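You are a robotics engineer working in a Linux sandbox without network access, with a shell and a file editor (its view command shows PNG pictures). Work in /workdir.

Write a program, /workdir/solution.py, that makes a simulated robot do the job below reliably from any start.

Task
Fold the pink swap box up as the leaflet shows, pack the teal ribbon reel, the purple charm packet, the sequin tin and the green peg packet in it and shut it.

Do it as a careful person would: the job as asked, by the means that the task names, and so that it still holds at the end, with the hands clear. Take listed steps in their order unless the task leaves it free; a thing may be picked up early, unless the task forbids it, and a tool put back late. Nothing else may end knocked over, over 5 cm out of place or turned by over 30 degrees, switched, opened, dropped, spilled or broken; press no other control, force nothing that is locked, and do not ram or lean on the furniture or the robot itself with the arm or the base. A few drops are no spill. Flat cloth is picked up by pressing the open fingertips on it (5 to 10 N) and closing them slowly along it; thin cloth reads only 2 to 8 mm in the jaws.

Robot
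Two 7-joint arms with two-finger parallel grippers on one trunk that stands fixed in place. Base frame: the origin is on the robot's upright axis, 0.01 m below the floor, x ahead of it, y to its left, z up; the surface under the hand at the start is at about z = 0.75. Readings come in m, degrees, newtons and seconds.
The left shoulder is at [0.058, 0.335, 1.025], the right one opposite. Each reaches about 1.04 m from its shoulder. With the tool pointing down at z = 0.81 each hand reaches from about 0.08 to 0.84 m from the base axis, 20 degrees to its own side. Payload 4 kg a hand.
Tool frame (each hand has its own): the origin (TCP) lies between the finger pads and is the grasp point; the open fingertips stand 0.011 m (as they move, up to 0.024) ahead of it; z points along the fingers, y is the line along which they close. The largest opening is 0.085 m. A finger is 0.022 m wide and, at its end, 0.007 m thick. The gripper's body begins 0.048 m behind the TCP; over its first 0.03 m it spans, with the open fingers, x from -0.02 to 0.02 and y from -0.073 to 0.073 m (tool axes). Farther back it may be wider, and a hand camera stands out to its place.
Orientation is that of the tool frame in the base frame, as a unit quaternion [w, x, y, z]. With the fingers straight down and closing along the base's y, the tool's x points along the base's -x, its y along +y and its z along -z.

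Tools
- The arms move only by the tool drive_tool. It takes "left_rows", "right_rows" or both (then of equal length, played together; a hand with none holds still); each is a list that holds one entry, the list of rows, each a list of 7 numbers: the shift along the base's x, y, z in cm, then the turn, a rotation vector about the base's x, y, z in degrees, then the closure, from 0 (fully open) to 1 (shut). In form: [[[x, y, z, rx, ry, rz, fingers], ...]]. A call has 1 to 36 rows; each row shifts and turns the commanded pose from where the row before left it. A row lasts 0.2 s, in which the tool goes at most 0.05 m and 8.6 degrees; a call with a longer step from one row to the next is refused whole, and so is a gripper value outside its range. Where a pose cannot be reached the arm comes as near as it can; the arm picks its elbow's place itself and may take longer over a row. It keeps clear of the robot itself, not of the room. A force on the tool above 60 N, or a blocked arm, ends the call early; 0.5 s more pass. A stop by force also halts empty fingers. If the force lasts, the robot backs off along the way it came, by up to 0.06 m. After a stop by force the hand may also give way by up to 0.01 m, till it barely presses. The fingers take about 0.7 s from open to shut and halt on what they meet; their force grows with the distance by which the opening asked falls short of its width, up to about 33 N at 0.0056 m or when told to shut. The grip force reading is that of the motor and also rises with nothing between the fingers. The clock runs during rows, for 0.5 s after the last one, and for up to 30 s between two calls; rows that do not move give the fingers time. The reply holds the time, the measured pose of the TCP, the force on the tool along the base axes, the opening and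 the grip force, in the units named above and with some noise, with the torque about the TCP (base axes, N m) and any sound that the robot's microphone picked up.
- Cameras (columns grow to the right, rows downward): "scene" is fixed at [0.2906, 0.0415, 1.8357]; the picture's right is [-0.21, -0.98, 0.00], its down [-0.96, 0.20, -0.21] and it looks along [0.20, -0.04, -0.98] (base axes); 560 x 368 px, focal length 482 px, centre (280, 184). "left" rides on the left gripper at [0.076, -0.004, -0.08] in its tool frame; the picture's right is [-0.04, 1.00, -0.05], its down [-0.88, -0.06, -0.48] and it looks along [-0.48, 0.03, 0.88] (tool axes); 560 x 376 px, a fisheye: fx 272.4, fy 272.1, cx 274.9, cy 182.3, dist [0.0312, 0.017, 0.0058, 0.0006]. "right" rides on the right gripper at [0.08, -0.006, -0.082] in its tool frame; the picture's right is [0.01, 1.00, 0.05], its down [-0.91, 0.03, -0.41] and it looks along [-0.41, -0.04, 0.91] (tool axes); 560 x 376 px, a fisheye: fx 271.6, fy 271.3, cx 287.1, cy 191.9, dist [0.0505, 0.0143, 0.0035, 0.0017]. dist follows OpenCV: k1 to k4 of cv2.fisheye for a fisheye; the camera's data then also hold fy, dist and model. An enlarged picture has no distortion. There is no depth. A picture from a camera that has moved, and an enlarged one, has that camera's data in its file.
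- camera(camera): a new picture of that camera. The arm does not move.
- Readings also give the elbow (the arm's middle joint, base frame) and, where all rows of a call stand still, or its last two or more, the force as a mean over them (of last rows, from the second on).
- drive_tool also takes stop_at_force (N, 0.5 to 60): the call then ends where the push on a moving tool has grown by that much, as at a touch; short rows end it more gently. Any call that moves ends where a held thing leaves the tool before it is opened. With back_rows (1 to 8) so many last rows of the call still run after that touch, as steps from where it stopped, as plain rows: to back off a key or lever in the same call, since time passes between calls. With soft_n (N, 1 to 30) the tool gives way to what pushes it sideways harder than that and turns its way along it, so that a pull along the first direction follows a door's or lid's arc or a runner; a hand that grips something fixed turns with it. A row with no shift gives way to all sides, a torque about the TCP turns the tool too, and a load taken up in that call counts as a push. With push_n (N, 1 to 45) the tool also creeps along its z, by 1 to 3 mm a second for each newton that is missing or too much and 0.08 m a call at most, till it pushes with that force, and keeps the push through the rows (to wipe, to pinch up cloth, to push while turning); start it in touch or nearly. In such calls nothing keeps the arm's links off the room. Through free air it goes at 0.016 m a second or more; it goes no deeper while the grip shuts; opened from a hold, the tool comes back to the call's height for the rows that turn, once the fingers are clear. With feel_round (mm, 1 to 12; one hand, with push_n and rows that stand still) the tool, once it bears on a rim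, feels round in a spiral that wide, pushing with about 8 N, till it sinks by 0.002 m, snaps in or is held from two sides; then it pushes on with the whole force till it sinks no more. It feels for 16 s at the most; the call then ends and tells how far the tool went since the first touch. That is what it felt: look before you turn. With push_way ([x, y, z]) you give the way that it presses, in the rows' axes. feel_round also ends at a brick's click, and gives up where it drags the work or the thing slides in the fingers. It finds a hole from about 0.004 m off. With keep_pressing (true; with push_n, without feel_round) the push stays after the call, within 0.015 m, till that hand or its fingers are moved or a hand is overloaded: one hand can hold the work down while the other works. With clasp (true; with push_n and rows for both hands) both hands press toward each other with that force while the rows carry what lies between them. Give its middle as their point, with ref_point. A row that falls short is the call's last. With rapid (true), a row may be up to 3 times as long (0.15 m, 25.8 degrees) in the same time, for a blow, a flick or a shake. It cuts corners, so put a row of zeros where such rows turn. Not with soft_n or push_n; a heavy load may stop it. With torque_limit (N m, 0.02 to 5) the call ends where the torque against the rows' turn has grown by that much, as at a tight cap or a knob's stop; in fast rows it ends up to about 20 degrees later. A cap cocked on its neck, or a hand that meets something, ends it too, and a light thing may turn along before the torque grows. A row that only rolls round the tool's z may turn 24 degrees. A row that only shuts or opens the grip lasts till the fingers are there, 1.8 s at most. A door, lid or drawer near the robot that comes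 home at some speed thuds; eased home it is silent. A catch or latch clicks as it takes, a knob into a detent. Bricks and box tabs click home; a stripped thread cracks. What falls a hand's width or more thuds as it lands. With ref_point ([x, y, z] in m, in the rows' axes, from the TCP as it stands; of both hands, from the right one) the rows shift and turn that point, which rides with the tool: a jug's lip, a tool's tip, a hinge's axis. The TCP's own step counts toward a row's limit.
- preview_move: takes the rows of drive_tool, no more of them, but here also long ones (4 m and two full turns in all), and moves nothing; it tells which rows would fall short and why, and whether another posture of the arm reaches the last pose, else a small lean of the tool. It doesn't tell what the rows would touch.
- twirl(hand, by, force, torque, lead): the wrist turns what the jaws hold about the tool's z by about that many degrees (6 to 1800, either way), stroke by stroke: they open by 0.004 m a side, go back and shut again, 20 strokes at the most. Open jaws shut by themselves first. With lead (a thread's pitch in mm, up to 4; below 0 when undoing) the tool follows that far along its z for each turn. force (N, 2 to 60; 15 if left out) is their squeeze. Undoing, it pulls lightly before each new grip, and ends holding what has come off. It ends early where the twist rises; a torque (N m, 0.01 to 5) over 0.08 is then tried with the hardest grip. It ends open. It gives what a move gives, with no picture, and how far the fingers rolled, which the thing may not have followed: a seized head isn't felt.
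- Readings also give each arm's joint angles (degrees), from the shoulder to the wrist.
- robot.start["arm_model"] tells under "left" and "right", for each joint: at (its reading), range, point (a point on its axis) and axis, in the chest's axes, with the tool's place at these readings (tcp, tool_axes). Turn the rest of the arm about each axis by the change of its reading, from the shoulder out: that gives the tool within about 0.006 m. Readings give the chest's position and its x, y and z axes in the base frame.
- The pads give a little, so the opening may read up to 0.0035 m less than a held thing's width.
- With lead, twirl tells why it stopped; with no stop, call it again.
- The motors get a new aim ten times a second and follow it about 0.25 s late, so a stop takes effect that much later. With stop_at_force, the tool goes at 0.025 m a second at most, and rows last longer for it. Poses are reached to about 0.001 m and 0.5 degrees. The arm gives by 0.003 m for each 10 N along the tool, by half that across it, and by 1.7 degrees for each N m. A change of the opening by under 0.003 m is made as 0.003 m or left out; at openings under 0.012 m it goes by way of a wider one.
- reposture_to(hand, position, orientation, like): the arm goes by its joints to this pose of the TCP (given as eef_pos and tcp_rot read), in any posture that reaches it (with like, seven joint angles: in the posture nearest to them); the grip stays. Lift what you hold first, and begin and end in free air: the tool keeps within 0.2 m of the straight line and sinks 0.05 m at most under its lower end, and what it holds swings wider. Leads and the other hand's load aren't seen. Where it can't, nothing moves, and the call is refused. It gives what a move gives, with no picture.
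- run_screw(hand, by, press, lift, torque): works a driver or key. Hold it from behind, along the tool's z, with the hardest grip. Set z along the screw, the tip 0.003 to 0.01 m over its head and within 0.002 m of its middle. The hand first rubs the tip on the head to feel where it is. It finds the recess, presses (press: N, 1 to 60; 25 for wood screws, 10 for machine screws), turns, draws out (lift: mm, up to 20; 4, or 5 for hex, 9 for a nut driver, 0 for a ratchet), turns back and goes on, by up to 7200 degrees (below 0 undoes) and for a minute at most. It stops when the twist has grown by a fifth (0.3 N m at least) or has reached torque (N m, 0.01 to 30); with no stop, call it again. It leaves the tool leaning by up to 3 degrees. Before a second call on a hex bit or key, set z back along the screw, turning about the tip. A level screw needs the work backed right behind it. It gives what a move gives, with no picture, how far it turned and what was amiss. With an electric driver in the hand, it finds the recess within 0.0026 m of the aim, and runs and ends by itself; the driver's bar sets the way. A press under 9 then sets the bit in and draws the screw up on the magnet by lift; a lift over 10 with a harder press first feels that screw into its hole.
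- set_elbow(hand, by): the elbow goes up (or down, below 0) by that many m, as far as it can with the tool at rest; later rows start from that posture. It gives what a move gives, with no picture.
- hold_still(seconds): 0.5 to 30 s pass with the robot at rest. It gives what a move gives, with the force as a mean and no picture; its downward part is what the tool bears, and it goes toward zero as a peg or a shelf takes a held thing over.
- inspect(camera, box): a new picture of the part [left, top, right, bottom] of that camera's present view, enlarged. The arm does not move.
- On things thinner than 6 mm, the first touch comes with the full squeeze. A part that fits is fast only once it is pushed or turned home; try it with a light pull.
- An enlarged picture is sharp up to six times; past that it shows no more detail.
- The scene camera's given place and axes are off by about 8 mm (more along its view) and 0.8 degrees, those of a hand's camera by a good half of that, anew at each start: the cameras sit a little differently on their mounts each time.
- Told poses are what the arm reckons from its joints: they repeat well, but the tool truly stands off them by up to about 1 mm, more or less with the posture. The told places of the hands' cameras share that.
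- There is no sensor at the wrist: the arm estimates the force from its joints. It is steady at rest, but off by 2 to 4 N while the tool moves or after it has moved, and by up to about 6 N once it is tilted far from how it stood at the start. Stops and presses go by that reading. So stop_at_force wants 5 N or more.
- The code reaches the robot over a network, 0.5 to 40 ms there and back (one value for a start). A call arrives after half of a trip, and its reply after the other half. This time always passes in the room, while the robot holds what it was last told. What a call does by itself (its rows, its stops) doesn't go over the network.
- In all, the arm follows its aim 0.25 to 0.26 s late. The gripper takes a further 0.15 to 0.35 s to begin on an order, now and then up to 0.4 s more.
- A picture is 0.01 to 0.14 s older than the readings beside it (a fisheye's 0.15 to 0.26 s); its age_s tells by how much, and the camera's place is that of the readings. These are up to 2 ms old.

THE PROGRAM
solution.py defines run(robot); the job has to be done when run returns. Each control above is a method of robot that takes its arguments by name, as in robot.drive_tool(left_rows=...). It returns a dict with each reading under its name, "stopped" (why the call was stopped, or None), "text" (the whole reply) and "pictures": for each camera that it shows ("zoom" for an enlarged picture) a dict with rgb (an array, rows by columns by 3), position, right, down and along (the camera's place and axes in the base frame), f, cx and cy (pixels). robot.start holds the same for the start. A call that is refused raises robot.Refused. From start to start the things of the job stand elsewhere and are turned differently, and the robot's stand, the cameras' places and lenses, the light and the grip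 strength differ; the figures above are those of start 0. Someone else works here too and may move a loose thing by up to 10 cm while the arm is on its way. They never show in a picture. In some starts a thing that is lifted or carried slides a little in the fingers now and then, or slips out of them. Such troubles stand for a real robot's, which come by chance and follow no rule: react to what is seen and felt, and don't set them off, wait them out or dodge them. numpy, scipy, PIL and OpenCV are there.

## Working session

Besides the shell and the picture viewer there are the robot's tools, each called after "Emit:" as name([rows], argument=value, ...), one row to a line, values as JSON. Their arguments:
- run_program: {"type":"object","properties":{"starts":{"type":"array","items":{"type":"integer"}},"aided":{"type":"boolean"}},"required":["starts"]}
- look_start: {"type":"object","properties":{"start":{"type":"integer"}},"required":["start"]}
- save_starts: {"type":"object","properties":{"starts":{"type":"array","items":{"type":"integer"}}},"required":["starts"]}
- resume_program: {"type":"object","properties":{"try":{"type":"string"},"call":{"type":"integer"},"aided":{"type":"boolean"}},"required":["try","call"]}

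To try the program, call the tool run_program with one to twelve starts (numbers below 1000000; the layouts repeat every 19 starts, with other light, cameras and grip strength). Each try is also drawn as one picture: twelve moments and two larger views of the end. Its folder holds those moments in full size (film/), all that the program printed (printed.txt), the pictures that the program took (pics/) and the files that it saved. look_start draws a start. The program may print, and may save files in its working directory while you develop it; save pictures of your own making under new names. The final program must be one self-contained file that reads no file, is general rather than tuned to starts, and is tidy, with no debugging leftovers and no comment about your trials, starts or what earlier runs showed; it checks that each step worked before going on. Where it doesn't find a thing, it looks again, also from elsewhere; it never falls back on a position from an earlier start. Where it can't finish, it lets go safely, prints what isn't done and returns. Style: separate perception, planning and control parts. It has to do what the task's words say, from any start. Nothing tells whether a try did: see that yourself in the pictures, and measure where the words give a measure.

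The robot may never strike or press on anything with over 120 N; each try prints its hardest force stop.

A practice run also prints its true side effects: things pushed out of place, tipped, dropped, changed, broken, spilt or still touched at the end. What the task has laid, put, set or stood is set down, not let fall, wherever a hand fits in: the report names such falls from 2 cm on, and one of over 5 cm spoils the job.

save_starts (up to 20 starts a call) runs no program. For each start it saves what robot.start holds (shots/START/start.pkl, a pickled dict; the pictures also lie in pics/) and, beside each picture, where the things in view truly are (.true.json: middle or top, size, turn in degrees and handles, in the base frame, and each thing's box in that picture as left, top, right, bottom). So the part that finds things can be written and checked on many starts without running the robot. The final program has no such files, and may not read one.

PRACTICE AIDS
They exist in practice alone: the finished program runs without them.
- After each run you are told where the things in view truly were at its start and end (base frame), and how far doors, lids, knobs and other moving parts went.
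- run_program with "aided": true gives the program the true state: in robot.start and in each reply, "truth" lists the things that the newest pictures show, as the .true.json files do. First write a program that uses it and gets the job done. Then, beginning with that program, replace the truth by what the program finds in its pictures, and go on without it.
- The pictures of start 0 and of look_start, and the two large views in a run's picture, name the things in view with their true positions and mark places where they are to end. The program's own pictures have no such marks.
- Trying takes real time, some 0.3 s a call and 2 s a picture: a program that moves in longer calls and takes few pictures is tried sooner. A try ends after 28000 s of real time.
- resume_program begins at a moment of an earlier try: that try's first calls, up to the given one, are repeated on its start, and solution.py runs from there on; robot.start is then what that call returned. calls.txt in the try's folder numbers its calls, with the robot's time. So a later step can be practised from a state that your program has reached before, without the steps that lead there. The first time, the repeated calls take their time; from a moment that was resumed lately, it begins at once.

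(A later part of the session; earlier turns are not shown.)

```bash
cd /workdir && cat src/10_model.py src/40_plan.py
```

```text
"""Fold a flat mailer box, pack four small things in it and shut it.

Lengths are in mm and angles in degrees.  The box's frame has its origin under the middle of
the floor, u towards the front wall, v towards the robot and z up.  A hand's position is that
of its shut fingertips.
"""
import itertools
from collections import namedtuple

import cv2
import numpy as np
from scipy import ndimage
from scipy.spatial.transform import Rotation

# ======================================================================================
# Geometry and the model of the box
# ======================================================================================

HANDS = ('left', 'right')
UP = np.array([0.0, 0.0, 1.0])
FRONT, BACK = 1, -1                  # sign of u
NEAR, FAR = 1, -1                    # sign of v
EDGE_NAME = {NEAR: 'near', FAR: 'far'}
SIDES_UP = {'near side': (60, 98), 'far side': (60, 98)}
ROUGH_TABLE_Z = 745.0

CARD, MID = 3.1, 1.6                 # heights of the flat card's upper face and of its creases
HALF_LENGTH, HALF_WIDTH = 86.7, 81.5  # of the floor, between its creases
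WALL, LID, FLAP, WING = 48.0, 163.0, 39.5, 39.5
EAR_U, WING_V = 83.2, 76.9           # creases of the ears and of the wings
INNER_END = 187.0                    # the flat blank's end on the side of the front wall
FLAP_U = -297.5                      # the flap's crease on the flat blank


def cos_sin(angle):
    return np.cos(np.radians(angle)), np.sin(np.radians(angle))


def turn(vector):
    """The matrix of a rotation vector."""
    return cv2.Rodrigues(np.radians(np.asarray(vector, float)))[0]


def wrap(angle):
    return (angle + 180.0) % 360.0 - 180.0


class Pose(namedtuple('Pose', 'tip attitude gap')):
    """A hand's fingertips, its axes and its opening."""

    def at_level(self, z):
        return self._replace(tip=np.array([*self.tip[:2], z]))


class Frame:
    """The box's frame.  It is mirrored where the lid lies to the robot's left."""

    def __init__(self, origin, yaw):
        self.origin, self.yaw = np.array(origin, float), wrap(yaw)
        c, s = cos_sin(yaw)
        self.side = 1 if s >= 0 else -1
        self.axes = np.array([[c, s, 0], [-s * self.side, c * self.side, 0], [0, 0, 1]]).T

    def point(self, local):
        return self.origin + np.asarray(local, float) @ self.axes.T

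    def local(self, point):
        return (np.asarray(point, float) - self.origin) @ self.axes

    def moved(self, dx=0.0, dy=0.0, dyaw=0.0, dz=0.0):
        return Frame(self.origin + [dx, dy, dz], self.yaw + dyaw)

    def attitude(self, lean=0.0, towards=0.0, camera=270.0):
        """A hand that points down with its camera at one bearing, then leans to another.

        Bearings are counted from u to v.
        """
        c, s = cos_sin(towards)
        tilt = self.axes @ turn(lean * np.array([-s, c, 0]))
        x, z = tilt @ [*cos_sin(camera), 0], -tilt @ UP
        return np.column_stack([x, np.cross(z, x), z])

    def pose(self, place, lean=0.0, towards=0.0, camera=270.0, gap=0.0):
        return Pose(self.point(place), self.attitude(lean, towards, camera), gap)


Panel = namedtuple('Panel', 'parent crease outward outline')


def make_panels():
    """The flat blank: each panel's parent, a point of its crease, its direction and outline."""
    def both_halves(*half):
        return [*half, *[(u, -v) for u, v in half[::-1]]]

    def strip(parent, u0, u1, v0, v1):
        return parent, (u0, 0), (np.sign(u1 - u0), 0), both_halves((u0, v0), (u1, v1))

    panels = {
        'floor': strip(None, -HALF_LENGTH, HALF_LENGTH, HALF_WIDTH, HALF_WIDTH),
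        'front': strip('floor', HALF_LENGTH, 134.6, HALF_WIDTH, HALF_WIDTH),
        'top': strip('front', 134.6, 141.3, 78.5, 78.5),
        'inner': ('top', (141.3, 0), (1, 0), both_halves(
            (141.3, 78.5), (INNER_END, 75.5), (INNER_END, 63), (190.2, 58), (190.2, 30),
            (INNER_END, 25))),
        'back': strip('floor', -HALF_LENGTH, -134.5, HALF_WIDTH, HALF_WIDTH),
        'lid': strip('back', -134.5, FLAP_U, WING_V, WING_V),
        'flap': strip('lid', FLAP_U, FLAP_U - FLAP, 71, 60),
    }
    for sign, edge in EDGE_NAME.items():
        side = edge + ' side'
        for name, (parent, crease, outward, outline) in {
            side: ('floor', (0, HALF_WIDTH), (0, 1), [
                (-EAR_U, HALF_WIDTH), (EAR_U, HALF_WIDTH), (EAR_U, 130), (-EAR_U, 130)]),
            edge + ' front ear': (side, (EAR_U, 0), (1, 0), [
                (EAR_U, 84), (142.6, 84), (142.6, 118), (124, 128), (EAR_U, 128)]),
            edge + ' back ear': (side, (-EAR_U, 0), (-1, 0), [
                (-EAR_U, 84), (-138.4, 84), (-138.4, 118), (-119, 128), (-EAR_U, 128)]),
            edge + ' wing': ('lid', (0, WING_V), (0, 1), [
                (-141, WING_V), (-144, 88), (-154, 99), (-169, 109), (-184, 116.4), (-275, 116.4),
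                (-291.5, WING_V)]),
        }.items():
            panels[name] = (parent, *[np.multiply(x, (1, sign)) for x in (crease, outward, outline)])
    return {name: Panel(parent, *[np.array(x, float) for x in rest])
            for name, (parent, *rest) in panels.items()}


PANELS = make_panels()
NAMES = list(PANELS)


def branch(name):
    """A panel and all that hangs on it."""
    return [name] + [n for child in NAMES if PANELS[child].parent == name for n in branch(child)]


def sample_borders(spacing=5.0):
    """Points on all panels' borders: panel, place, outward normal and the panel beyond, or -1."""
    outlines = [panel.outline.astype(np.float32) for panel in PANELS.values()]
    rows = []
    for index, outline in enumerate(outlines):
        winding = np.sign(cv2.contourArea(outline, oriented=True))
        for a, b in zip(outline, np.roll(outline, -1, 0)):
            length = np.linalg.norm(b - a)
            normal = winding * np.array([b[1] - a[1], a[0] - b[0]]) / length
            count = int(length / spacing)
            for k in range(count):
                place = a + (b - a) * (k + 0.5) / count
                probe = tuple(map(float, place + 0.5 * normal))
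                beyond = [i for i, other in enumerate(outlines)
                          if cv2.pointPolygonTest(other, probe, False) > 0]
                rows.append((index, (*place, MID), (*normal, 0), beyond[0] if beyond else -1))
    return [np.array(column) for column in zip(*rows)]


BORDER_PANEL, BORDER_PLACE, BORDER_NORMAL, BORDER_BEYOND = sample_borders()
HULLS = [cv2.convexHull(panel.outline.astype(np.float32))[:, 0] for panel in PANELS.values()]


class Box:
    """A state of the box: its frame and the angle by which each panel is folded."""

    def __init__(self, frame, angles=None):
        self.frame, self.angles = frame, {**dict.fromkeys(NAMES, 0.0), **(angles or {})}
        poses = {None: (frame.axes, frame.origin)}
        for name, panel in PANELS.items():
            axes, origin = poses[panel.parent]
            fold = turn(self.angles[name] * np.array([panel.outward[1], -panel.outward[0], 0]))
            pivot = np.array([*panel.crease, MID])
            poses[name] = axes @ fold, origin + axes @ (pivot - fold @ pivot)
        self.axes, self.origins = (np.array([poses[name][k] for name in NAMES]) for k in (0, 1))

    def folded(self, angles):
        return Box(self.frame, {**self.angles, **angles})

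    def point(self, name, flat):
        """Where points of the flat blank that belong to that panel are now."""
        index, flat = NAMES.index(name), np.asarray(flat, float)
        return self.origins[index] + flat @ self.axes[index, :, :2].T + MID * self.axes[index, :, 2]

    def outlines(self):
        return [self.point(name, panel.outline) for name, panel in PANELS.items()]

    def border(self):
        return self.origins[BORDER_PANEL] + np.einsum('nij,nj->ni', self.axes[BORDER_PANEL], BORDER_PLACE)

    def standing_points(self):
        """The points of the panels' borders that are off the table."""
        points = self.border()
        return points[points[:, 2] > self.frame.origin[2] + 10]

    def hides(self, points, eye, owners):
        """Which points are hidden from the eye by a panel other than their own."""
        hidden = np.zeros(len(points), bool)
        for index, hull in enumerate(HULLS):
            start = (points - self.origins[index]) @ self.axes[index] - MID * UP
            end = (eye - self.origins[index]) @ self.axes[index] - MID * UP
            crossing = (start[:, 2] * np.sign(end[2]) < -0.5) & (owners != index)
            start = start[crossing]
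            hit = (start + (end - start) * (start[:, 2:] / (start[:, 2:] - end[2])))[:, None, :2]
            sides, offsets = np.roll(hull, -1, 0) - hull, hit - hull
            hidden[crossing] |= np.all(
                sides[:, 0] * offsets[..., 1] > sides[:, 1] * offsets[..., 0], axis=1)
        return hidden


# ======================================================================================
# Planning
# ======================================================================================

BASE = Frame((0, 0, 0), 0)           # the robot's own frame, for bearings counted from x to y
SHOULDER = {'left': np.array([58, 335, 1025]), 'right': np.array([58, -335, 1025])}
OUTWARD = {'left': 1, 'right': -1}
WRIST, WRIST_REACH = 334.0, 670.0    # behind the fingertips; from the shoulder, with a margin
FINGER = 11.0                        # half the fingers' width
LID_PIN = -194.0                     # where the flat lid is held down
GRIP_HEIGHT, GRIP_LEAN = 8.0, 10.0
SLOTS = {'teal ribbon reel': (-34, -41), 'sequin tin': (-34, 41),
         'purple charm packet': (32, -35), 'green peg packet': (32, 34)}
Grasp = namedtuple('Grasp', 'hand bearing lean width')


def rectangle(frame, u0, u1, v0, v1):
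    return frame.point([(u0, v0, 0), (u1, v0, 0), (u1, v1, 0), (u0, v1, 0)])


def work_frame(table, frame, farthest):
    """A place square to the robot, with the box's floor on the table as far as reach allows."""
    for x in range(430, 700, 5):
        work = Frame((x, 40 * frame.side, frame.origin[2]), 90 * frame.side)
        borne = np.all(table.depth(work.point([(-235, 0, 0), (0, 0, 0), (190, 0, 0)])) > (50, 70, 40))
        if borne and (x >= farthest or np.all(table.depth(rectangle(work, -90, 90, -85, 85)) > 25)):
            break
    return work


def slide_frames(start, end):
    shift, angle = end.origin - start.origin, wrap(end.yaw - start.yaw)
    return [start.moved(*(t * shift[:2]), t * angle) for t in np.linspace(0, 1, 13)]


def work_zone(frame, work):
    """Polygons that the blank and the low hands sweep over."""
    return [rectangle(work, -400, 255, -170, 170), rectangle(frame, -70, 20, 0, 175),
            *[rectangle(f, -340, 190, -130, 130) for f in slide_frames(frame, work)]]


def zone_distance(zone, place):
    point = (float(place[0]), float(place[1]))
    return min(-cv2.pointPolygonTest(np.float32(polygon[:, :2]), point, True) for polygon in zone)


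def parking_spot(table, zone, hand, taken):
    """A bare spot near that hand, clear of the work, of the table's edges and of taken places."""
    grid, points = table.grid, table.grid.points
    room = np.min([
        grid.step * ndimage.distance_transform_edt(np.pad(table.bare, 1))[1:-1, 1:-1] - 60,
        grid.step * ndimage.distance_transform_edt(1 - grid.fill(zone)) - 80,
        table.depth(points) - 80,
        *[np.linalg.norm(points - place, axis=-1) - 120 for place in taken]], axis=0)
    way = np.linalg.norm(points[..., :2] - (460, 450 * OUTWARD[hand]), axis=-1)
    return points[np.unravel_index(np.argmin(way - 10 * np.minimum(room, 0)), grid.shape)]


def grasp_pose(grasp, place, height, gap):
    return BASE.pose(place + height * UP, grasp.lean, grasp.bearing + 180, grasp.bearing, gap)


def plan_grasp(item, others, box):
    """A grasp in reach and clear of other things: upright and across the width, if it can be."""
    walls = box.standing_points()
    hand = 'left' if item.place[1] > 0 else 'right'
    ahead = np.degrees(np.arctan2(*(item.place - SHOULDER[hand])[1::-1]))
    if KINDS[item.name].round:
        ways = [(roll, ROUND_WIDTH) for roll in range(-90, 91, 15)]
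    else:
        ways = [(wrap(item.yaw - ahead + 90 * k), (item.width, item.length)[k % 2]) for k in range(4)]

    def cost(grasp):
        tip, attitude, _ = grasp_pose(grasp, item.place, 80, 0)
        stretch = np.linalg.norm(tip - WRIST * attitude[:, 2] - SHOULDER[hand]) - WRIST_REACH
        fingers = [item.place + sign * (grasp.width / 2 + 20) * attitude[:, 1] for sign in (1, -1)]
        room = min([np.linalg.norm(f - o.place) - 32 for f in fingers for o in others]
                   + [np.linalg.norm((walls - f)[:, :2], axis=1).min(initial=99) for f in fingers])
        return (20 * max(stretch, 0) + 20 * max(20 - room, 0) + 10 * grasp.lean
                + 6 * grasp.width + abs(grasp.bearing - ahead))
    return min((Grasp(hand, ahead + roll, lean, width)
                for roll, width in ways for lean in (GRIP_LEAN, 20, 30)), key=cost)


class Hinge(namedtuple('Hinge', 'name u v bearing width')):
    """A point on a crease that lies on the table, as the centre of a shut hand's strokes."""

    @property
    def outward(self):
        return np.array([*cos_sin(self.bearing), 0])

    def pose(self, frame, beyond, angle, rise=0.0):
        """The fingers' flat side `beyond` the edge of the panel when that stands at this angle."""
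        out, up = (self.width + beyond) * np.array(cos_sin(angle))
        return frame.pose((self.u, self.v, MID + up + rise) + (FINGER + out) * self.outward,
                          -2, self.bearing, 270 if self.bearing % 180 else self.bearing)

    def clearance(self, tip):
        """How far the fingers are from the edge of the flat panel."""
        return (tip - (self.u, self.v, 0)) @ self.outward - self.width - FINGER

    def moved_in(self, distance):
        u, v = (self.u, self.v) - distance * self.outward[:2]
        return self._replace(u=u, v=v)

    def edge_height(self, box):
        edge = (self.u, self.v) + self.width * self.outward[:2]
        return box.frame.local(box.point(self.name, edge))[2]


def side_hinge(sign, u):
    return Hinge(EDGE_NAME[sign] + ' side', u, sign * HALF_WIDTH, 90 * sign, WALL)


def wing_hinge(sign, u):
    return Hinge(EDGE_NAME[sign] + ' wing', u, sign * WING_V, 90 * sign, WING - 1)


FRONT_END = Hinge('inner', 137, 0, 0, INNER_END - 137)
BACK_END = Hinge('flap', FLAP_U, 0, 180, FLAP)


def ear_pose(frame, end, sign, angle, stand_off=14.5):
    """The finger against the outer face of an ear; `end` is the sign of its u."""
    c, s = cos_sin(angle)
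    return frame.pose((end * (EAR_U + 36 * c + stand_off * s), sign * (85 - 36 * s + stand_off * c), 15))


def jaw_pose(frame, u, z, lean, gap, finger):
    """Open jaws, leaning to u, with the tip of one finger (the sign of its side) at (u, z)."""
    c, s = cos_sin(lean)
    out, back = -finger * gap / 2, np.interp(gap, [0, 25, 51, 70, 85], [0, 1, 3.5, 8, 13])
    return frame.pose((u + out * c - back * s, 0, z - out * s - back * c), lean, gap=gap)


def scoop_pose(frame, radius, angle):
    """The lower jaw under the inner wall, placed about the front wall's crease."""
    c, s = cos_sin(angle)
    return jaw_pose(frame, 85.5 + radius * c, MID + radius * s, 42, 36, 1)


def tuck_pose(frame, u, z, lean=0.0):
    """A shut hand with its flat side to the front wall, and that side's lower edge at (u, z)."""
    c, s = cos_sin(lean)
    return frame.pose((u - FINGER * c, 0, z + FINGER * s), lean, camera=0)


def flap_pose(frame, swing, bend, depth, pull=0.0, gap=0.0):
    """Jaws on the flap, `depth` from its crease, with back wall and lid swung up in one line."""
    place = np.array([-HALF_LENGTH, 0, MID])
    for length, angle in ((WALL + LID + pull, swing), (depth, swing + bend)):
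        c, s = cos_sin(angle)
        place += (-length * c, 0, length * s)
    return frame.pose(place, swing + bend - 90, gap=gap)


def palm_pose(frame, lean):
    """The fingers' backs on the lid's crease, so that they roll the lid over as they lean."""
    c, s = cos_sin(lean)
    return frame.pose((-88.2 - 10 * c - 18 * s, 0, 50 + 10 * s - 18 * c), lean)
```

```bash
cd /workdir && cat src/20_box_vision.py src/30_table_vision.py
```

```text
# ======================================================================================
# Perception
# ======================================================================================

class View:
    """A picture with its camera.  `mount` corrects the camera's turn and place, in its axes."""

    def __init__(self, camera, picture, mount=None):
        self.camera, self.rgb = camera, np.asarray(picture['rgb'], np.float32)
        self.told_place = 1000.0 * np.array(picture['position'])
        self.told_axes = np.array([picture[k] for k in ('right', 'down', 'along')], float).T
        self.focal = np.array([picture['f'], picture.get('fy', picture['f'])])
        self.centre = np.array([picture['cx'], picture['cy']]) - 0.5
        self.fisheye = picture['dist'] if picture.get('model') == 'fisheye' else None
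        self.remount(np.zeros(6) if mount is None else mount)
        self.pinkness = np.log(cv2.GaussianBlur(self.rgb, (0, 0), 0.7) + 12) @ np.float32([1, -2, 1])

    def remount(self, mount):
        self.axes = self.told_axes @ turn(mount[:3])
        self.place = self.told_place + self.told_axes @ mount[3:]

    def project(self, points):
        seen = (points - self.place) @ self.axes
        if self.fisheye is None:
            return self.centre + self.focal * seen[..., :2] / np.maximum(seen[..., 2:], 1.0)
        radius = np.hypot(seen[..., :1], seen[..., 1:2]) + 1e-9
        angle = np.arctan2(radius, seen[..., 2:])
        angle = angle * np.polyval([*self.fisheye[::-1], 1.0], angle ** 2)
        return self.centre + self.focal * seen[..., :2] * angle / radius

    def covers(self, pixels, margin=2):
        size = np.array(self.rgb.shape[1::-1])
        return np.all((pixels >= margin) & (pixels <= size - 1 - margin), axis=-1)


def sample(image, pixels):
    """The image at a two-dimensional array of pixel positions."""
    return cv2.remap(image, pixels.astype(np.float32), None, cv2.INTER_LINEAR,
                     borderMode=cv2.BORDER_REPLICATE)


class Grid:
    """A level grid of points: rows run along the base's x and columns along its y."""

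    def __init__(self, middle, half_x, half_y, step):
        self.step = step
        x, y = (step * np.arange(-(half // step), half // step + 1) for half in (half_x, half_y))
        self.points = np.stack(np.meshgrid(x, y, [0.0], indexing='ij'), -1)[:, :, 0] + middle
        self.shape = self.points.shape[:2]

    def cells(self, points):
        """(column, row) of each point."""
        return ((np.asarray(points)[..., :2] - self.points[0, 0, :2]) / self.step)[..., ::-1]

    def point(self, cell):
        return self.points[0, 0] + self.step * np.array([cell[1], cell[0], 0])

    def fill(self, polygons):
        mask = np.zeros(self.shape, np.uint8)
        for polygon in polygons:
            cv2.fillPoly(mask, [np.round(16 * self.cells(polygon)).astype(np.int32)], 1, shift=4)
        return mask


def match_silhouette(views, box, reach, turns):
    """The box shifted and turned to where its silhouette is pinkest against its surroundings."""
    middle = box.frame.point((0, 0, CARD))
    patch, area = Grid(middle, 380, 380, 5), Grid(middle, 380 + reach, 380 + reach, 5)
    maps = []
    for view in views:
        pixels = view.project(area.points)
        pink, covered = np.clip(sample(view.pinkness, pixels), -0.6, 0.8), view.covers(pixels)
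        maps.append(np.float32((pink - np.median(pink[covered]) - 0.15) * covered))
    best_score, best = -np.inf, box
    for angle in turns:
        outlines, score = Box(box.frame.moved(dyaw=angle), box.angles).outlines(), 0.0
        for view, pink in zip(views, maps):
            eye = view.place
            inside = patch.fill([eye + (p - eye) * (eye[2] - middle[2])
                                 / np.maximum(eye[2] - p[:, 2:], 20) for p in outlines])
            ring = cv2.dilate(inside, np.ones((9, 9), np.uint8)) - inside
            band = inside - 0.75 * cv2.erode(inside, np.ones((9, 9), np.uint8))
            weights = np.float32(band / band.sum() - ring / ring.sum())
            score = score + cv2.matchTemplate(pink, weights, cv2.TM_CCORR)
        if score.max() > best_score:
            shift = np.array(np.unravel_index(score.argmax(), score.shape)) - len(score) // 2
            best_score = score.max()
            best = Box(box.frame.moved(*(area.step * shift), angle), box.angles)
    return best


class Edges:
    """Compares states of the box with one view: pink has to end where a visible face ends."""

    def __init__(self, view, box):
        self.view = view
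        chosen = self.visible(box)
        pixels, normals = self.trace(box, chosen)
        self.pink = self.evidence = np.zeros_like(view.pinkness)
        if len(chosen) >= 20:
            profiles = self.profiles(view.pinkness, pixels, normals, np.array([-7, 7]))
            high, low = np.percentile(profiles[:, 0], 60), np.percentile(profiles[:, 1], 25)
            span = max(high - low, 0.2)
            self.pink = np.float32(np.clip(1 + (view.pinkness - high) / span, 0, 1))
            self.evidence = np.clip(1 + (view.pinkness - high) / min(span / 2, 0.2), -1, 1)
            self.evidence[view.rgb[..., 0] < 70] = 0     # the black fingers may hide anything

    def facing(self, box):
        """Per panel: 1 if the camera sees its inner face, -1 if its outer one."""
        return np.sign(np.einsum('ij,ij->i', self.view.place - box.origins, box.axes[:, :, 2]) - MID)

    def places(self, box, chosen):
        panel = BORDER_PANEL[chosen]
        lift = (CARD - MID) * self.facing(box)[panel] * (BORDER_BEYOND[chosen] < 0)
        flat = BORDER_PLACE[chosen] + lift[:, None] * UP
        return box.origins[panel] + np.einsum('nij,nj->ni', box.axes[panel], flat)

    def visible(self, box, panels=None):
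        """The border points in sight that lie on a cut edge or on the ridge of a fold."""
        facing = self.facing(box)
        wanted = (BORDER_BEYOND < 0) | (facing[BORDER_PANEL] < facing[BORDER_BEYOND])
        if panels is not None:
            wanted &= np.isin(BORDER_PANEL, [NAMES.index(name) for name in panels])
        chosen = np.flatnonzero(wanted)
        places = self.places(box, chosen)
        return chosen[self.view.covers(self.view.project(places), 4)
                      & ~box.hides(places, self.view.place, BORDER_PANEL[chosen])]

    def trace(self, box, chosen):
        """Pixels of border points and the directions in the picture that lead off their faces."""
        view, panel, places = self.view, BORDER_PANEL[chosen], self.places(box, chosen)
        faces = box.axes[panel, :, 2] * self.facing(box)[panel, None]
        along = np.cross(faces, np.einsum('nij,nj->ni', box.axes[panel], BORDER_NORMAL[chosen]))
        pixels = view.project(places)
        normals = (view.project(places + along) - pixels)[:, ::-1] * [-1, 1]
        normals /= np.linalg.norm(normals, axis=1, keepdims=True) + 1e-9
        ridge = (CARD - MID) * view.focal[0] / np.linalg.norm(places - view.place, axis=1)
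        return pixels + normals * (ridge * (BORDER_BEYOND[chosen] >= 0))[:, None], normals

    @staticmethod
    def profiles(image, pixels, normals, offsets):
        if not len(pixels):
            return np.zeros((0, len(offsets)))
        return sample(image, pixels[:, None] + normals[:, None] * offsets[None, :, None])

    def support(self, box, panels=None):
        """Per visible border point, how sharply the pink ends there (up to 1)."""
        profiles = self.profiles(self.pink, *self.trace(box, self.visible(box, panels)),
                                 np.array([-1.5, 1.5]))
        return profiles[:, 0] - profiles[:, 1]

    def cover(self, box):
        """Pink pixels less other pixels within the box's silhouette."""
        pixels = np.int32(16 * np.clip(self.view.project(box.border()), -2000, 2000))
        inside = np.zeros(self.pink.shape, np.uint8)
        for index in range(len(NAMES)):
            cv2.fillPoly(inside, [pixels[BORDER_PANEL == index]], 1, shift=4)
        return self.evidence[inside > 0].sum()

    def find(self, box, reach, panels):
        """Border points near which the pink ends, the pixels where it does, and their normals."""
        chosen = self.visible(box, panels)
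        pixels, normals = self.trace(box, chosen)
        offsets = np.arange(-reach - 1.5, reach + 1.6, 0.5)
        profiles = self.profiles(self.pink, pixels, normals, offsets)
        drops, offsets = profiles[:, :-4] - profiles[:, 4:], offsets[2:-2]
        peaks = 1 + np.argmax((drops * (1 - 0.4 * (offsets / reach) ** 2))[:, 1:-1], axis=1)
        before, top, after = (drops[np.arange(len(peaks)), peaks + k] for k in (-1, 0, 1))
        shifts = offsets[peaks] + np.clip(
            0.25 * (after - before) / np.maximum(2 * top - before - after, 1e-3), -0.5, 0.5)
        found = top > 0.25
        return chosen[found], (pixels + normals * shifts[:, None])[found], normals[found]

    def misses(self, box, found):
        chosen, targets, normals = found
        return np.einsum('ij,ij->i', self.trace(box, chosen)[0] - targets, normals)


def fit_edges(edges, build, spreads, reaches, panels=None):
    """Robust Gauss-Newton fit.  `build` makes a Box of the unknowns, whose priors are `spreads`."""
    spreads = np.array(spreads, float)
    unknowns = np.zeros(len(spreads))
    for reach in reaches:
        box = build(unknowns)
        found = [e.find(box, reach, panels) for e in edges]

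        def misses(values):
            state = build(values)
            return np.concatenate([e.misses(state, f) for e, f in zip(edges, found)])

        miss = misses(unknowns)
        slopes = np.column_stack([(misses(unknowns + 0.01 * unit) - miss) / 0.01
                                  for unit in np.eye(len(spreads))])
        slopes[np.abs(slopes) > 20] = 0          # a panel seen edge-on has changed its face
        step = np.zeros(len(spreads))
        for scale in (1.0, 0.5, 0.25, 0.25):
            weights = 1 / (1 + ((miss + slopes @ step) / (scale * reach + 0.3)) ** 2) ** 2
            step = -np.linalg.solve((slopes.T * weights) @ slopes + np.diag(spreads ** -2),
                                    slopes.T @ (weights * miss) + unknowns / spreads ** 2)
        unknowns = unknowns + step
    return build(unknowns), unknowns


def agreement(edges, box, panels=None):
    """The share of the visible border that the pictures bear out."""
    support = np.concatenate([e.support(box, panels) for e in edges])
    return np.sum(support > 0.3) / max(len(support), 8)


def find_blank(views, table_z):
    """The flat blank, anywhere on the table."""
    box = match_silhouette(views, Box(Frame((520, 0, table_z), 0)), 450, range(0, 360, 8))
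    return match_silhouette(views, box, 30, range(-6, 7, 2))


def calibrate(views, box, height_spread):
    """Fits the flat blank and the cameras' mounts together: (box, mounts, least agreement)."""
    cameras = sorted({view.camera for view in views})
    edges = [Edges(view, box) for view in views]

    def mounts(values):
        return dict(zip(cameras, values[4:].reshape(-1, 6)))

    def build(values):
        for view in views:
            view.remount(mounts(values)[view.camera])
        return Box(box.frame.moved(*values[:4]))

    spreads = [30, 30, 10, height_spread] + [0.25, 0.25, 0.25, 2, 2, 5] * len(cameras)
    fitted, values = fit_edges(edges, build, spreads, (14, 10, 6, 4, 2, 2))
    return fitted, mounts(values), min(agreement([e], fitted) for e in edges)


def track_box(views, box, ranges):
    """The box's present state and its agreement with the views.

    `ranges` holds the least and greatest angle of each panel to be measured, parents first.
    """
    known = [name for name in NAMES if not any(name in branch(other) for other in ranges)]

    def refine(edges, state, names, reaches, panels=None):
        def build(values):
            changed = {name: state.angles[name] + v for name, v in zip(names, values[3:])}
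            return Box(state.frame.moved(*values[:3]), {**state.angles, **changed})
        return fit_edges(edges, build, [3, 3, 1] + [3] * len(names), reaches, panels)[0]

    def measure(state):
        edges = [Edges(view, state) for view in views]
        for reaches, panels in (((12, 6, 3), known), ((6, 3, 2), None)):
            state = refine(edges, state, [], reaches, panels)
            for name, (low, high) in ranges.items():
                trials = [state.folded({name: a}) for a in np.arange(low, high + 1, 2.0)]
                scores = [sum(e.support(t, branch(name)).sum() + 0.1 * e.cover(t) for e in edges)
                          for t in trials]
                state = trials[np.argmax(scores)]
        state = refine(edges, state, list(ranges), (3, 2))
        return state, agreement(edges, state)

    result = measure(box)
    rough = match_silhouette(views[:1], result[0], 130, range(-24, 25, 6))
    if np.linalg.norm(rough.frame.origin - result[0].frame.origin) > 8:
        moved = measure(Box(rough.frame, box.angles))
        if moved[1] > 1.15 * result[1]:
            return moved
    return result


Kind = namedtuple('Kind', 'round colour threshold')
KINDS = {                            # colour: weights of log R, G and B
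    'teal ribbon reel': Kind(True, (-1, 0.5, 0.5), 0.48),
    'purple charm packet': Kind(False, (-0.5, -0.5, 1), 0.17),
    'sequin tin': Kind(True, (0.5, 0.5, -1), 0.40),
    'green peg packet': Kind(False, (-1, 1, 0), 0.50),
}
ITEM_HEIGHT, ROUND_WIDTH = 19.0, 49.0
Item = namedtuple('Item', 'name place yaw length width quality')


def card_colour(view, box):
    """Log RGB of the flat blank.  It serves as this camera's colour standard."""
    flat = np.stack(np.meshgrid(np.arange(-280, 130, 10), np.arange(-70, 71, 10), CARD), -1)
    colours = sample(view.rgb, view.project(box.frame.point(flat[:, :, 0])))
    return np.log(np.median(colours, axis=(0, 1)) + 12)


def find_blobs(view, standard, name, grid):
    """Patches of this item's colour on the grid, each as an Item with the quality of its shape."""
    kind = KINDS[name]
    colours = np.log(cv2.GaussianBlur(view.rgb, (0, 0), 0.7) + 12) - standard
    tops, feet = view.project(grid.points + ITEM_HEIGHT * UP), view.project(grid.points)
    tint = np.float32(colours @ kind.colour)
    strength = sample(tint, tops) * view.covers(tops)
    if not kind.round:               # only the footprint is coloured at both heights
        strength = np.minimum(strength, sample(tint, feet))
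    blueness = sample(np.float32(colours @ (0, -1, 1)), tops)
    around = cv2.blur(strength, (int(100 / grid.step),) * 2)
    contrast = cv2.blur(strength, (int(24 / grid.step),) * 2) - around
    peaks = (contrast == ndimage.maximum_filter(contrast, int(50 / grid.step))) & (contrast > 0.1)
    for cell in map(tuple, np.argwhere(peaks & (contrast + around > kind.threshold))):
        labels = ndimage.label(ndimage.binary_fill_holes(
            strength > around[cell] + 0.5 * contrast[cell]))[0]
        if not labels[cell]:
            continue
        patch = labels == labels[cell]
        hull = cv2.convexHull(np.float32(grid.points[patch][:, :2]))
        middle, size, yaw = cv2.minAreaRect(hull)
        length, width = np.sort(size)[::-1] + grid.step
        fullness = cv2.contourArea(hull) / max(size[0] * size[1], 1)
        usual = (34, 34, 0.8) if kind.round else (58, 36, 0.96)
        misfit = np.sum(((np.array([length, width, fullness]) - usual) / (9, 7, 0.15)) ** 2)
        if kind.colour[0] == -1:     # teal is the bluer one of the two greenish things
            misfit += max(0, (np.median(blueness[patch]) + 0.14) / (-0.07 if kind.round else 0.07)) ** 2
        yield Item(name, np.array([*middle, grid.points[0, 0, 2]]),
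                   yaw + 90 * (size[1] > size[0]), length, width, np.exp(-misfit / 2))


def find_item(views, standards, name, grid):
    """The best sighting of the item on the grid, or None.  Views that agree back each other."""
    blobs = [blob for view in views for blob in find_blobs(view, standards[view.camera], name, grid)]

    def backing(blob):
        return blob.quality + sum(other.quality for other in blobs
                                  if np.linalg.norm(other.place - blob.place) < 25)
    return max((blob for blob in blobs if blob.quality > 0.05), key=backing, default=None)


class Table:
    """Where the table top is bare, and the line of its edge on the robot's side."""

    def __init__(self, views, box):
        self.grid = grid = Grid((560, 0, box.frame.origin[2]), 400, 760, 4)
        blank = grid.fill(box.outlines()) > 0
        distance = grid.step * ndimage.distance_transform_edt(~blank)
        seeds = (distance > 12) & (distance < 30)
        self.bare = np.any([self.bare_in(view, seeds) for view in views], axis=0)
        self.normal, self.offset = self.near_edge(self.bare | (distance < 12), distance < 12)

    def bare_in(self, view, seeds):
        """Smooth areas that reach the seeds, and have the colour that prevails there."""
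        colours = np.log(cv2.GaussianBlur(view.rgb, (0, 0), 1.3) + 12)
        slopes = np.linalg.norm(np.hypot(*np.gradient(colours, axis=(0, 1))), axis=-1)
        pixels = view.project(self.grid.points)
        colours, slopes, covered = sample(colours, pixels), sample(slopes, pixels), view.covers(pixels)
        seeds = seeds & covered
        colours -= np.median(colours[seeds], axis=0)
        brightness = colours.mean(axis=-1)
        hue = np.linalg.norm(colours - brightness[..., None], axis=-1)
        smooth = slopes < 0.012 + 2.5 * np.percentile(slopes[seeds], 40)
        labels = ndimage.label(ndimage.binary_opening(
            smooth & covered & (hue < 0.13) & (abs(brightness) < 0.5), iterations=3))[0]
        counts = np.bincount(labels[seeds & (hue < 0.05) & (abs(brightness) < 0.2)])
        return (labels > 0) & np.isin(labels, np.flatnonzero(counts > 0.08 * counts.sum()))

    def near_edge(self, top, ignored):
        """The line across which the top sets in most sharply."""
        best = (-np.inf, None, None)
        for angle in np.arange(-25, 25.1, 0.5):
            normal = np.array([*cos_sin(angle), 0])
            bins = np.clip(self.grid.points[~ignored] @ normal / 4, 0, None).astype(int)
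            counts = np.bincount(bins, top[~ignored], 160)[:160]
            rise = counts[3:] - 2 * counts[:-3]
            best = max(best, (rise.max(), normal, 4.0 * rise.argmax()), key=lambda b: b[0])
        return best[1:]

    def depth(self, points):
        """How far points lie beyond the near edge."""
        return np.asarray(points) @ self.normal - self.offset
```

```bash
cd /workdir && cat dev/build.py dev/debug.py dev/sum.sh dev/log.sh dev/x3.py dev/ed.py; ls runs | tail -20
```

```text
import sys,glob,json
# build.py final | build.py dev [until] [run[,run..] first]
s=''.join(open(f).read() for f in sorted(glob.glob('/workdir/src/*.py'))).rstrip()+'\n'
if sys.argv[1]=='dev':
    a=sys.argv[2:]+[None]*3; R=[]
    for pat in (a[1] or '').split(','):
        for f in sorted(glob.glob(f'/workdir/runs/{pat}/states.json')) if pat else []:
            d=json.load(open(f))
            if a[2] in d: R.append(d[a[2]]); print(f.split('/')[3],'resume at call',R[-1][0])
    s+=f'import zlib\nUNTIL={a[0]!r}; FIRST={a[2]!r}; N0=0; RESUME={R!r}\n'+open('/workdir/dev/debug.py').read()
import os
if os.environ.get('EXP'): s+=open(os.environ['EXP']).read()
open('/workdir/solution.py','w').write(s); compile(s,'solution.py','exec')

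# ---------------- dev only ----------------
import pickle,base64,json,sys,traceback
TN={'front wall':'front','wall top':'top','inner wall':'inner','back wall':'back','lid':'lid','lid flap':'flap'}
def short(n): return n if ' ' not in n else ''.join(w[0] for w in n.split()).upper()
class Proxy:
    def __init__(s,r): s.r=r; s.start=r.start; s.Refused=r.Refused; s.n=N0; s.T={}; s.job=None; s.old={}; s.take(r.start); s.looks=[]; s.pics=0
    def take(s,r):
        s.T.update({t['name'].replace('pink swap box ',''):t for t in r.get('truth') or []})
    def angles(s):
        b=s.T.get('pink swap box')
        if not b: return {}
        side=Frame((0,0,0),b['yaw']-90).side; o={}
        for n,t in s.T.items():
            if 'now' in t: o[TN.get(n) or n.replace('lid ','').replace('right','near' if side>0 else 'far').replace('left','far' if side>0 else 'near')]=t['now']
        return o
    def err(s,F):
        b=s.T.get('pink swap box')
        if not b: return ''
        d=F.local(np.array(b['centre'])*1000-[0,0,1.5]); return '[%d %d %d y%d%s]'%(*d.round(),round(wrap(b['yaw']-90-F.yaw)),' t%s'%b['tilt'] if b.get('tilt') else '')
    def __getattr__(s,name):
        def f(**k):
            s.n+=1; r=getattr(s.r,name)(**k); s.take(r)
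            if name=='camera': s.pics+=1; return r
            for l in r['text'].split('\n'):
                if not l.startswith(('left_','right_','time_s','chest','left joints','right joints','stops so far','head pan')) and 'as was asked' not in l and 'cx and cy' not in l and l and l!='taken': print('   >',l[:170])
            J=s.job; A=J.arms; A.reading=r
            fr=[f for f in traceback.extract_stack()[:-1] if hasattr(Job,f.name) and f.name not in('travel','stroke')]
            a={n:round(v) for n,v in s.angles().items()}; ch=' '.join(f'{short(n)}={v}' for n,v in a.items() if abs(v-s.old.get(n,0))>1)
            s.old.update({n:v for n,v in a.items() if abs(v-s.old.get(n,0))>1})
            F=J.frame if J.box else BASE; g=lambda v:','.join('%d'%round(x) for x in v)
            hs=[h for h in HANDS if h+'_rows' in k or k.get('hand')==h]
            print(s.n,fr[-1].name[:9] if fr else '',' '.join(f"{h[0]} {g(F.local(A.measured(h).tip))} e {g((A.measured(h).tip-A.aim[h].tip)@F.axes)} F {g(A.force(h)@F.axes)}"+(' g%.1f/%.0f'%(A.measured(h).gap,A.grip_force(h)) if A.measured(h).gap>1 else '') for h in hs),'STOP' if r.get('stopped') else '',s.err(F),ch)
            return r
        return f
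_track=track_box
def track_box(views,box,ranges):
    b,fit=_track(views,box,ranges); a=PX.angles()
    print(PX.n,'LOOK fit %.2f'%fit,PX.err(b.frame),'moved %.0f'%np.linalg.norm(b.frame.origin-box.frame.origin),' '.join('%s %.0f/%s'%(short(n),b.angles[n],'%.0f'%a[n] if n in a else '') for n in ranges))
    PX.looks.append(dict(n=PX.n,pic=PX.pics,cams=[v.camera for v in views],mounts=PX.job.mounts,prior=(box.frame.origin,box.frame.yaw,box.angles),ranges=ranges,truth=a,tb=PX.T.get('pink swap box'),res=(b.frame.origin,b.frame.yaw,b.angles),fit=fit))
    pickle.dump(PX.looks,open('looks.pkl','wb'))
    return b,fit
_fi=find_item
def find_item(views,standards,name,grid):
    it=_fi(views,standards,name,grid); t=PX.T.get(name)
    print(PX.n,'ITEM',name,None if it is None else '%s q%.2f %.0fx%.0f yaw %.0f'%(it.place[:2].round(),it.quality,it.length,it.width,it.yaw%180),t and (t['centre'],t['size'],t['yaw']%180,t['tilt']))
    return it
_cal=calibrate
def calibrate(*a):
    r=_cal(*a); print(PX.n,'CAL %.2f'%r[2],PX.err(r[0].frame),r[0].frame.origin.round(1)); return r
def freeze(x):
    if isinstance(x,tuple) and hasattr(x,'_fields'): return ('@nt',type(x).__name__,[freeze(v) for v in x])
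    if isinstance(x,dict): return {k:freeze(v) for k,v in x.items()}
    if isinstance(x,Grid): return ('@grid',(x.points[0,0]+x.points[-1,-1])/2,*(x.points[-1,-1]-x.points[0,0])[:2]/2+.01,x.step)
    if isinstance(x,(Frame,Box,Table)): return ('@ob',type(x).__name__,freeze(x.__dict__))
    return x
def thaw(x):
    if isinstance(x,dict): return {k:thaw(v) for k,v in x.items()}
    if isinstance(x,tuple) and x and isinstance(x[0],str):
        if x[0]=='@nt': return globals()[x[1]](*map(thaw,x[2]))
        if x[0]=='@grid': return Grid(*x[1:])
        if x[0]=='@ob': o=object.__new__(globals()[x[1]]); o.__dict__.update(thaw(x[2])); return o
    return x
def run(robot):
    global PX
    PX=Proxy(robot); job=PX.job=Job(PX); saved={}; on=not RESUME
    if RESUME:
        PX.n,d=min(((n,thaw(pickle.loads(zlib.decompress(base64.b64decode(b))))) for n,b in RESUME),key=lambda x:sum(np.linalg.norm(x[1]['aim'][h].tip-job.arms.aim[h].tip) for h in HANDS)+abs(x[1].get('t_',robot.start['time_s'])-robot.start['time_s']))
        job.arms.aim=d.pop('aim'); job.__dict__.update(d)
    for name,step in STEPS:
        on=on or step.__name__==FIRST
        if not on: continue
        if step.__name__==UNTIL: break
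        saved[step.__name__]=(PX.n,base64.b64encode(zlib.compress(pickle.dumps(freeze({**{k:v for k,v in job.__dict__.items() if k!='arms'},'aim':job.arms.aim,'t_':job.arms.reading['time_s']})))).decode())
        json.dump(saved,open('states.json','w'))
        print('==',step.__name__,PX.n,'t',job.arms.reading['time_s'])
        try: step(job)
        except (Failure,robot.Refused) as e: print('FAIL',step.__name__,e); job.let_go(); break
    print('END',' '.join('%s=%.0f'%(short(n),v) for n,v in PX.angles().items()))
    print('\n'*2500)
#!/bin/bash
for d in /workdir/runs/$1_*; do echo "$(basename $d): $(grep -c LOOK $d/printed.txt) looks; $(grep -E '^(FAIL|END|Stopped)' $d/printed.txt | tr '\n' ' ')"; grep -E '^   >' $d/printed.txt | grep -v click | cut -c6-110 | sort | uniq -c | head -${2:-3}; done
#!/bin/bash
# log.sh run_start from_step [to_step]: compact log
f=$(ls -d /workdir/runs/$1)/printed.txt
sed -n "/^== $2/,/^== ${3:-zzz}/p" $f | grep -v '^$' | grep -v -E '^[0-9]+ (rest|look|overviews|survey|sight|unpin) ' | grep -E -v '^[0-9]+ [a-z_]+ . -?[0-9]+,-?[0-9]+,-?[0-9]+ e -?[012],-?[012],-?[012] F -?[0-4],-?[0-4],-?[0-4]( g[0-9.]+/0)?  \[[^]]*\] $'

_tr=Job.trace
def trace(self,hand,mk,rows,step,**o):
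    if rows[0]==(76,46):
        if OLD and not hasattr(self,'once'):
            self.once=1; rows=[(90, 53), (90,80), (30,80), (45, 52), (43, 42), (44, 32), (47, 22, -2), (49, 14, -4)]
        else:
            for r in rows[:-1]: _tr(self,hand,mk,[r],step,**o)
            rows=rows[-1:]
    return _tr(self,hand,mk,rows,step,**o)
Job.trace=trace
_run=run
def run(robot):
    global OLD
    OLD=abs(robot.start['time_s']-json.loads(T5))<.3; _run(robot)
T5='414.2'
import glob
def rep(a,b,n=1):
    hit=[f for f in glob.glob('/workdir/src/*.py')+['/workdir/dev/debug.py'] if a in open(f).read()]
    assert len(hit)==1,(hit,a[:70]); s=open(hit[0]).read(); assert n==0 or s.count(a)==n,(s.count(a),a[:70]); open(hit[0],'w').write(s.replace(a,b))
def between(a,b,new):
    hit=[f for f in glob.glob('/workdir/src/*.py') if a in open(f).read()]; assert len(hit)==1,(hit,a)
    s=open(hit[0]).read(); i=s.index(a); j=s.index(b,i+1) if b else len(s); open(hit[0],'w').write(s[:i]+new+s[j:])
055_start1
055_start10
055_start15
055_start17
055_start2
055_start3
056_start3
057_start3
058_start1
059_start11
059_start4
059_start5
059_start6
059_start7
059_start8
059_start9
060_start5
061_start7
062_start7
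063_start5
```

```bash
cd /workdir && dev/log.sh 062_start7 fold_wall_top | cut -c1-170 | head -60; echo; dev/log.sh 063_start5 fold_wall_top | cut -c1-170 | head -70
```

```text
== fold_wall_top 190 t 417.5
191 fold_wall l 189,0,70 e -1,0,0 F 0,0,2  [-1 -1 0 y-1] FBE=85 NBE=86 FS=85 NS=92 inner=27 NFE=88 FFE=82 front=37
193 trace l 115,0,60 e -1,0,-1 F 3,0,0  [-1 -1 0 y-1] FFE=86 front=70 top=2
194 trace l 74,-1,52 e -7,-1,17 F 0,8,32  [-1 -1 0 y-1] FS=87 inner=33 NFE=90 FFE=94 front=89 top=72
195 trace l 80,0,61 e -1,0,1 F 2,1,1  [-1 -1 0 y-1] FFE=89 front=82 top=49
196 trace l 80,0,50 e -1,0,16 F 4,8,31  [-1 -1 0 y-1] FS=90 inner=26 front=70 top=86
== lock_inner_wall 196 t 435.1
197 lock_inne r -26,-4,4 e -1,-7,23 F -7,5,32  [-1 -1 0 y-1] 
198 trace l 72,0,50 e 1,0,10 F 8,6,20  [-1 -1 0 y-1] FS=92 FFE=103 front=80
199 tuck_inne   [0 -1 0 y-1] 
200 trace l 64,-1,49 e -1,-1,3 F 3,-1,6  [0 -1 0 y-1] inner=36 FFE=89 front=84 top=81
201 trace l 59,0,44 e -1,0,2 F 1,1,6  [0 -1 0 y-1] inner=40 top=85
202 trace l 55,-1,36 e -2,-1,4 F 0,0,8  [0 -1 0 y-1] inner=53 front=86 top=83
203 trace l 53,0,23 e -2,0,2 F 1,0,5  [0 -1 0 y-1] front=88 top=97
204 trace l 54,0,13 e -2,0,2 F -1,1,5  [0 -1 0 y-1] inner=61
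205 trace l 70,0,14 e -17,0,5 F -19,-1,5  [14 -2 0 y0] inner=67 top=94
206 trace l 69,-1,11 e -17,-1,15 F -16,4,22  [14 -2 0 y0] 
207 trace l 75,0,13 e -11,0,0 F -12,-4,-2  [15 -1 0 y0] inner=90 top=78
208 trace l 74,-1,6 e -12,-1,9 F -11,1,14  [15 -1 0 y0] 
209 trace l 82,1,8 e -8,1,-1 F -8,0,0  [15 -1 0 y0] inner=109 front=90 top=69
   > heard: click, click
210 trace l 83,0,3 e -7,0,6 F -5,3,13  [15 -1 0 y0] inner=99 top=81
212 trace l 94,0,50 e -2,0,9 F 2,6,22  [15 -1 0 y0] inner=91 top=88
215 LOOK fit 0.53 [1 1 0 y0] moved 15 NS 92/92 FS 91/91 front 85/89
END FBE=84 NBE=86 back=0 FS=91 NS=92 inner=91 NFE=90 FFE=90 front=89 top=88 flap=0 NW=0 lid=-0 FW=0

== fold_wall_top 190 t 414.2
191 fold_wall l 189,1,69 e 0,1,-1 F 1,-1,1  [0 0 0 y0] NBE=86 FBE=85 NS=92 FS=86 inner=29 NFE=88 FFE=80 front=36
193 trace l 116,2,60 e 0,2,-1 F 3,0,-3  [0 0 0 y0] FS=84 FFE=86 front=69 top=2
194 trace l 76,0,50 e -5,0,15 F 2,6,31  [0 0 0 y0] FS=89 NFE=90 FFE=89 front=87 top=93
== lock_inner_wall 194 t 426.3
195 lock_inne r -28,-1,3 e -1,-6,18 F -9,0,35  [0 0 0 y0] 
196 trace l 73,0,50 e 2,0,10 F 11,4,22  [0 0 0 y0] NFE=93 FFE=91 front=91
197 tuck_inne   [0 0 0 y0] 
198 trace l 32,1,45 e -6,1,31 F 1,0,1  [1 0 0 y0] NFE=88 FFE=87 front=52 top=54
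200 trace l 84,0,9 e -2,0,0 F -1,1,0  [1 0 0 y0] front=38 top=51
201 trace l 87,0,4 e 1,0,7 F 5,4,19  [1 0 0 y0] FFE=80 front=12
202 trace l 86,1,12 e 0,1,-1 F 1,0,-1  [1 0 0 y0] front=27
203 trace l 85,0,4 e -1,0,7 F 5,5,17  [1 0 0 y0] front=13
204 trace l 97,1,61 e 0,1,-1 F 2,1,-2  [1 0 0 y0] front=26
208 LOOK fit 0.50 [-1 -1 0 y0] moved 2 NS 92/91 FS 89/88 front 27/26
211 trace l 89,0,49 e 20,0,-2 F 33,-1,1  [-8 -1 0 y-1] NS=90 FS=84 NFE=156 FFE=120 front=92
212 trace l 89,-1,48 e 18,-1,8 F 34,6,23  [-8 -1 0 y-1] 
213 tuck_inne   [-9 -2 0 y-1] FFE=116
214 trace l 87,-1,48 e 22,-1,2 F 37,1,11  [-9 -2 0 y-1] 
215 trace l 85,-2,48 e 25,-2,6 F 43,2,19  [-11 -2 0 y-1] NFE=158
216 trace l 85,-2,48 e 28,-2,15 F 45,6,40  [-12 -3 0 y-1] 
   > stopped in row 1 (left hand): the force on the tool passed its limit at 60 N (the readings are from after the stop); the commanded pose is now the measured one
217 trace l 85,-4,47 e 30,-4,26 F 1,-1,2 STOP [-35 -2 0 y0] NFE=97 FFE=85 front=63
218 trace l 58,0,13 e 2,0,2 F 10,0,10  [-43 -3 0 y0] NFE=110 FFE=100 front=91
219 trace l 85,1,9 e -1,1,0 F 2,-1,1  [-43 -3 0 y0] NFE=91 FFE=84 front=60
220 trace l 86,0,1 e -1,0,4 F 6,2,12  [-42 -3 0 y0] front=62
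221 trace l 84,1,12 e -2,1,-1 F 0,0,1  [-42 -3 0 y0] front=58
222 trace l 89,-1,3 e 3,-1,6 F 11,0,13  [-43 -3 0 y0] front=54 top=61
223 trace l 100,0,61 e -1,0,-1 F 2,-1,1  [-42 -2 0 y0] top=54
227 LOOK fit 0.47 [0 1 0 y0] moved 43 NS 90/90 FS 85/84 front 53/53
230 trace l 72,1,50 e 3,1,-1 F 7,0,0  [-25 0 0 y-1] NFE=102 FFE=97 front=91 top=52
231 trace l 71,0,49 e 0,0,9 F 8,3,19  [-26 0 0 y-1] 
232 tuck_inne   [-26 0 0 y-1] 
233 trace l 68,-1,49 e 3,-1,3 F 10,1,10  [-29 1 0 y-1] NFE=110 FFE=101
234 trace l 65,-2,49 e 5,-2,7 F 12,2,16  [-32 0 0 y-1] 
235 trace l 64,-2,49 e 7,-2,17 F 23,5,36  [-33 0 0 y-1] NFE=115 FFE=103
   > stopped in row 3 (left hand): the force on the tool passed its limit at 64 N (the readings are from after the stop); the commanded pose is now the measured one
236 trace l 62,-3,53 e 7,-3,32 F 4,1,7 STOP [-34 -1 0 y-1] NFE=94 FFE=95
   > stopped in row 9 (left hand): the force on the tool passed its limit at 64 N (the readings are from after the stop); the commanded pose is now the measured one
237 trace l 58,-4,54 e 2,-4,43 F 3,1,5 STOP [-35 -1 0 y-2] FS=86 inner=23 NFE=92 top=63
   > stopped in row 10 (left hand): the force on the tool passed its limit at 69 N (the readings are from after the stop); the commanded pose is now the measured one
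238 trace l 54,-5,53 e -32,-5,44 F 1,1,6 STOP [-35 -1 0 y-2] FS=90 inner=26 FFE=89 front=87 top=78
   > stopped in row 12 (left hand): the force on the tool passed its limit at 65 N (the readings are from after the stop); the commanded pose is now the measured one
239 trace l 56,-6,52 e -30,-6,55 F 5,0,4 STOP [-36 -2 0 y-2] inner=30 NFE=89 front=77 top=80
   > stopped in row 13 (left hand): the force on the tool passed its limit at 63 N (the readings are from after the stop); the commanded pose is now the measured one
240 trace l 66,-8,50 e -20,-8,37 F 2,0,1 STOP [-42 -2 0 y-2] inner=36 front=56
241 trace l 86,-1,1 e -1,-1,4 F 1,1,9  [-70 3 0 y-1] inner=30 NFE=87 FFE=84 front=27 top=55
242 trace l 99,0,61 e 1,0,-1 F 1,1,0  [-71 3 0 y-1] front=29
246 LOOK fit 0.33 [-21 3 0 y0] moved 49 NS 88/91 FS 94/90 front 53/29
249 trace l 75,-1,51 e 6,-1,0 F 7,-2,0  [-53 3 0 y-1] front=32 top=62
250 trace l 74,0,40 e 3,0,0 F 4,0,3  [-58 3 0 y-1] inner=34 FFE=80 front=19 top=74
251 tuck_inne   [-58 3 0 y-1] 
252 trace l 71,0,43 e 6,0,-3 F 9,1,0  [-62 4 0 y-1] top=68
253 trace l 68,-1,42 e 8,-1,0 F 14,-1,3  [-65 3 0 y-1] top=70
254 trace l 66,-3,37 e 9,-3,4 F 16,-1,10  [-70 2 0 y-1] front=8 top=74
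255 trace l 66,-4,30 e 11,-4,9 F 22,1,18  [-73 2 0 y-1] inner=37 front=0 top=76
256 trace l 67,-5,22 e 11,-5,11 F 26,2,21  [-76 2 0 y-1] 
257 trace l 85,-3,18 e -1,-3,9 F 4,1,15  [-70 4 0 y-1] inner=31 top=58
258 trace l 82,-4,15 e -4,-4,18 F 6,5,31  [-70 4 0 y-1] inner=33
259 trace l 87,-2,19 e 1,-2,6 F 5,1,11  [-69 4 0 y-1] inner=30 top=56
260 trace l 83,-4,15 e -3,-4,18 F 7,6,31  [-70 4 0 y-1] inner=34
261 trace l 90,-2,14 e 0,-2,6 F 5,1,9  [-74 4 0 y0] inner=30 top=54
262 trace l 87,-5,11 e -3,-5,14 F 4,2,23  [-74 4 0 y0] 
263 trace l 91,-2,16 e 1,-2,3 F 4,-1,7  [-74 4 0 y0] front=3
264 trace l 87,-4,10 e -3,-4,13 F 3,4,24  [-74 4 0 y0] front=0
265 trace l 92,-3,15 e -2,-3,6 F 1,0,12  [-74 3 0 y0] front=2
266 trace l 89,-5,11 e -5,-5,14 F 2,2,23  [-74 3 0 y0] front=0
267 trace l 93,-3,18 e -1,-3,5 F 2,-1,6  [-73 3 0 y0] front=6
268 trace l 89,-5,11 e -5,-5,14 F 2,2,24  [-74 3 0 y0] front=0
269 trace l 95,-3,16 e -3,-3,8 F -2,-1,10  [-73 3 0 y0] front=3
```

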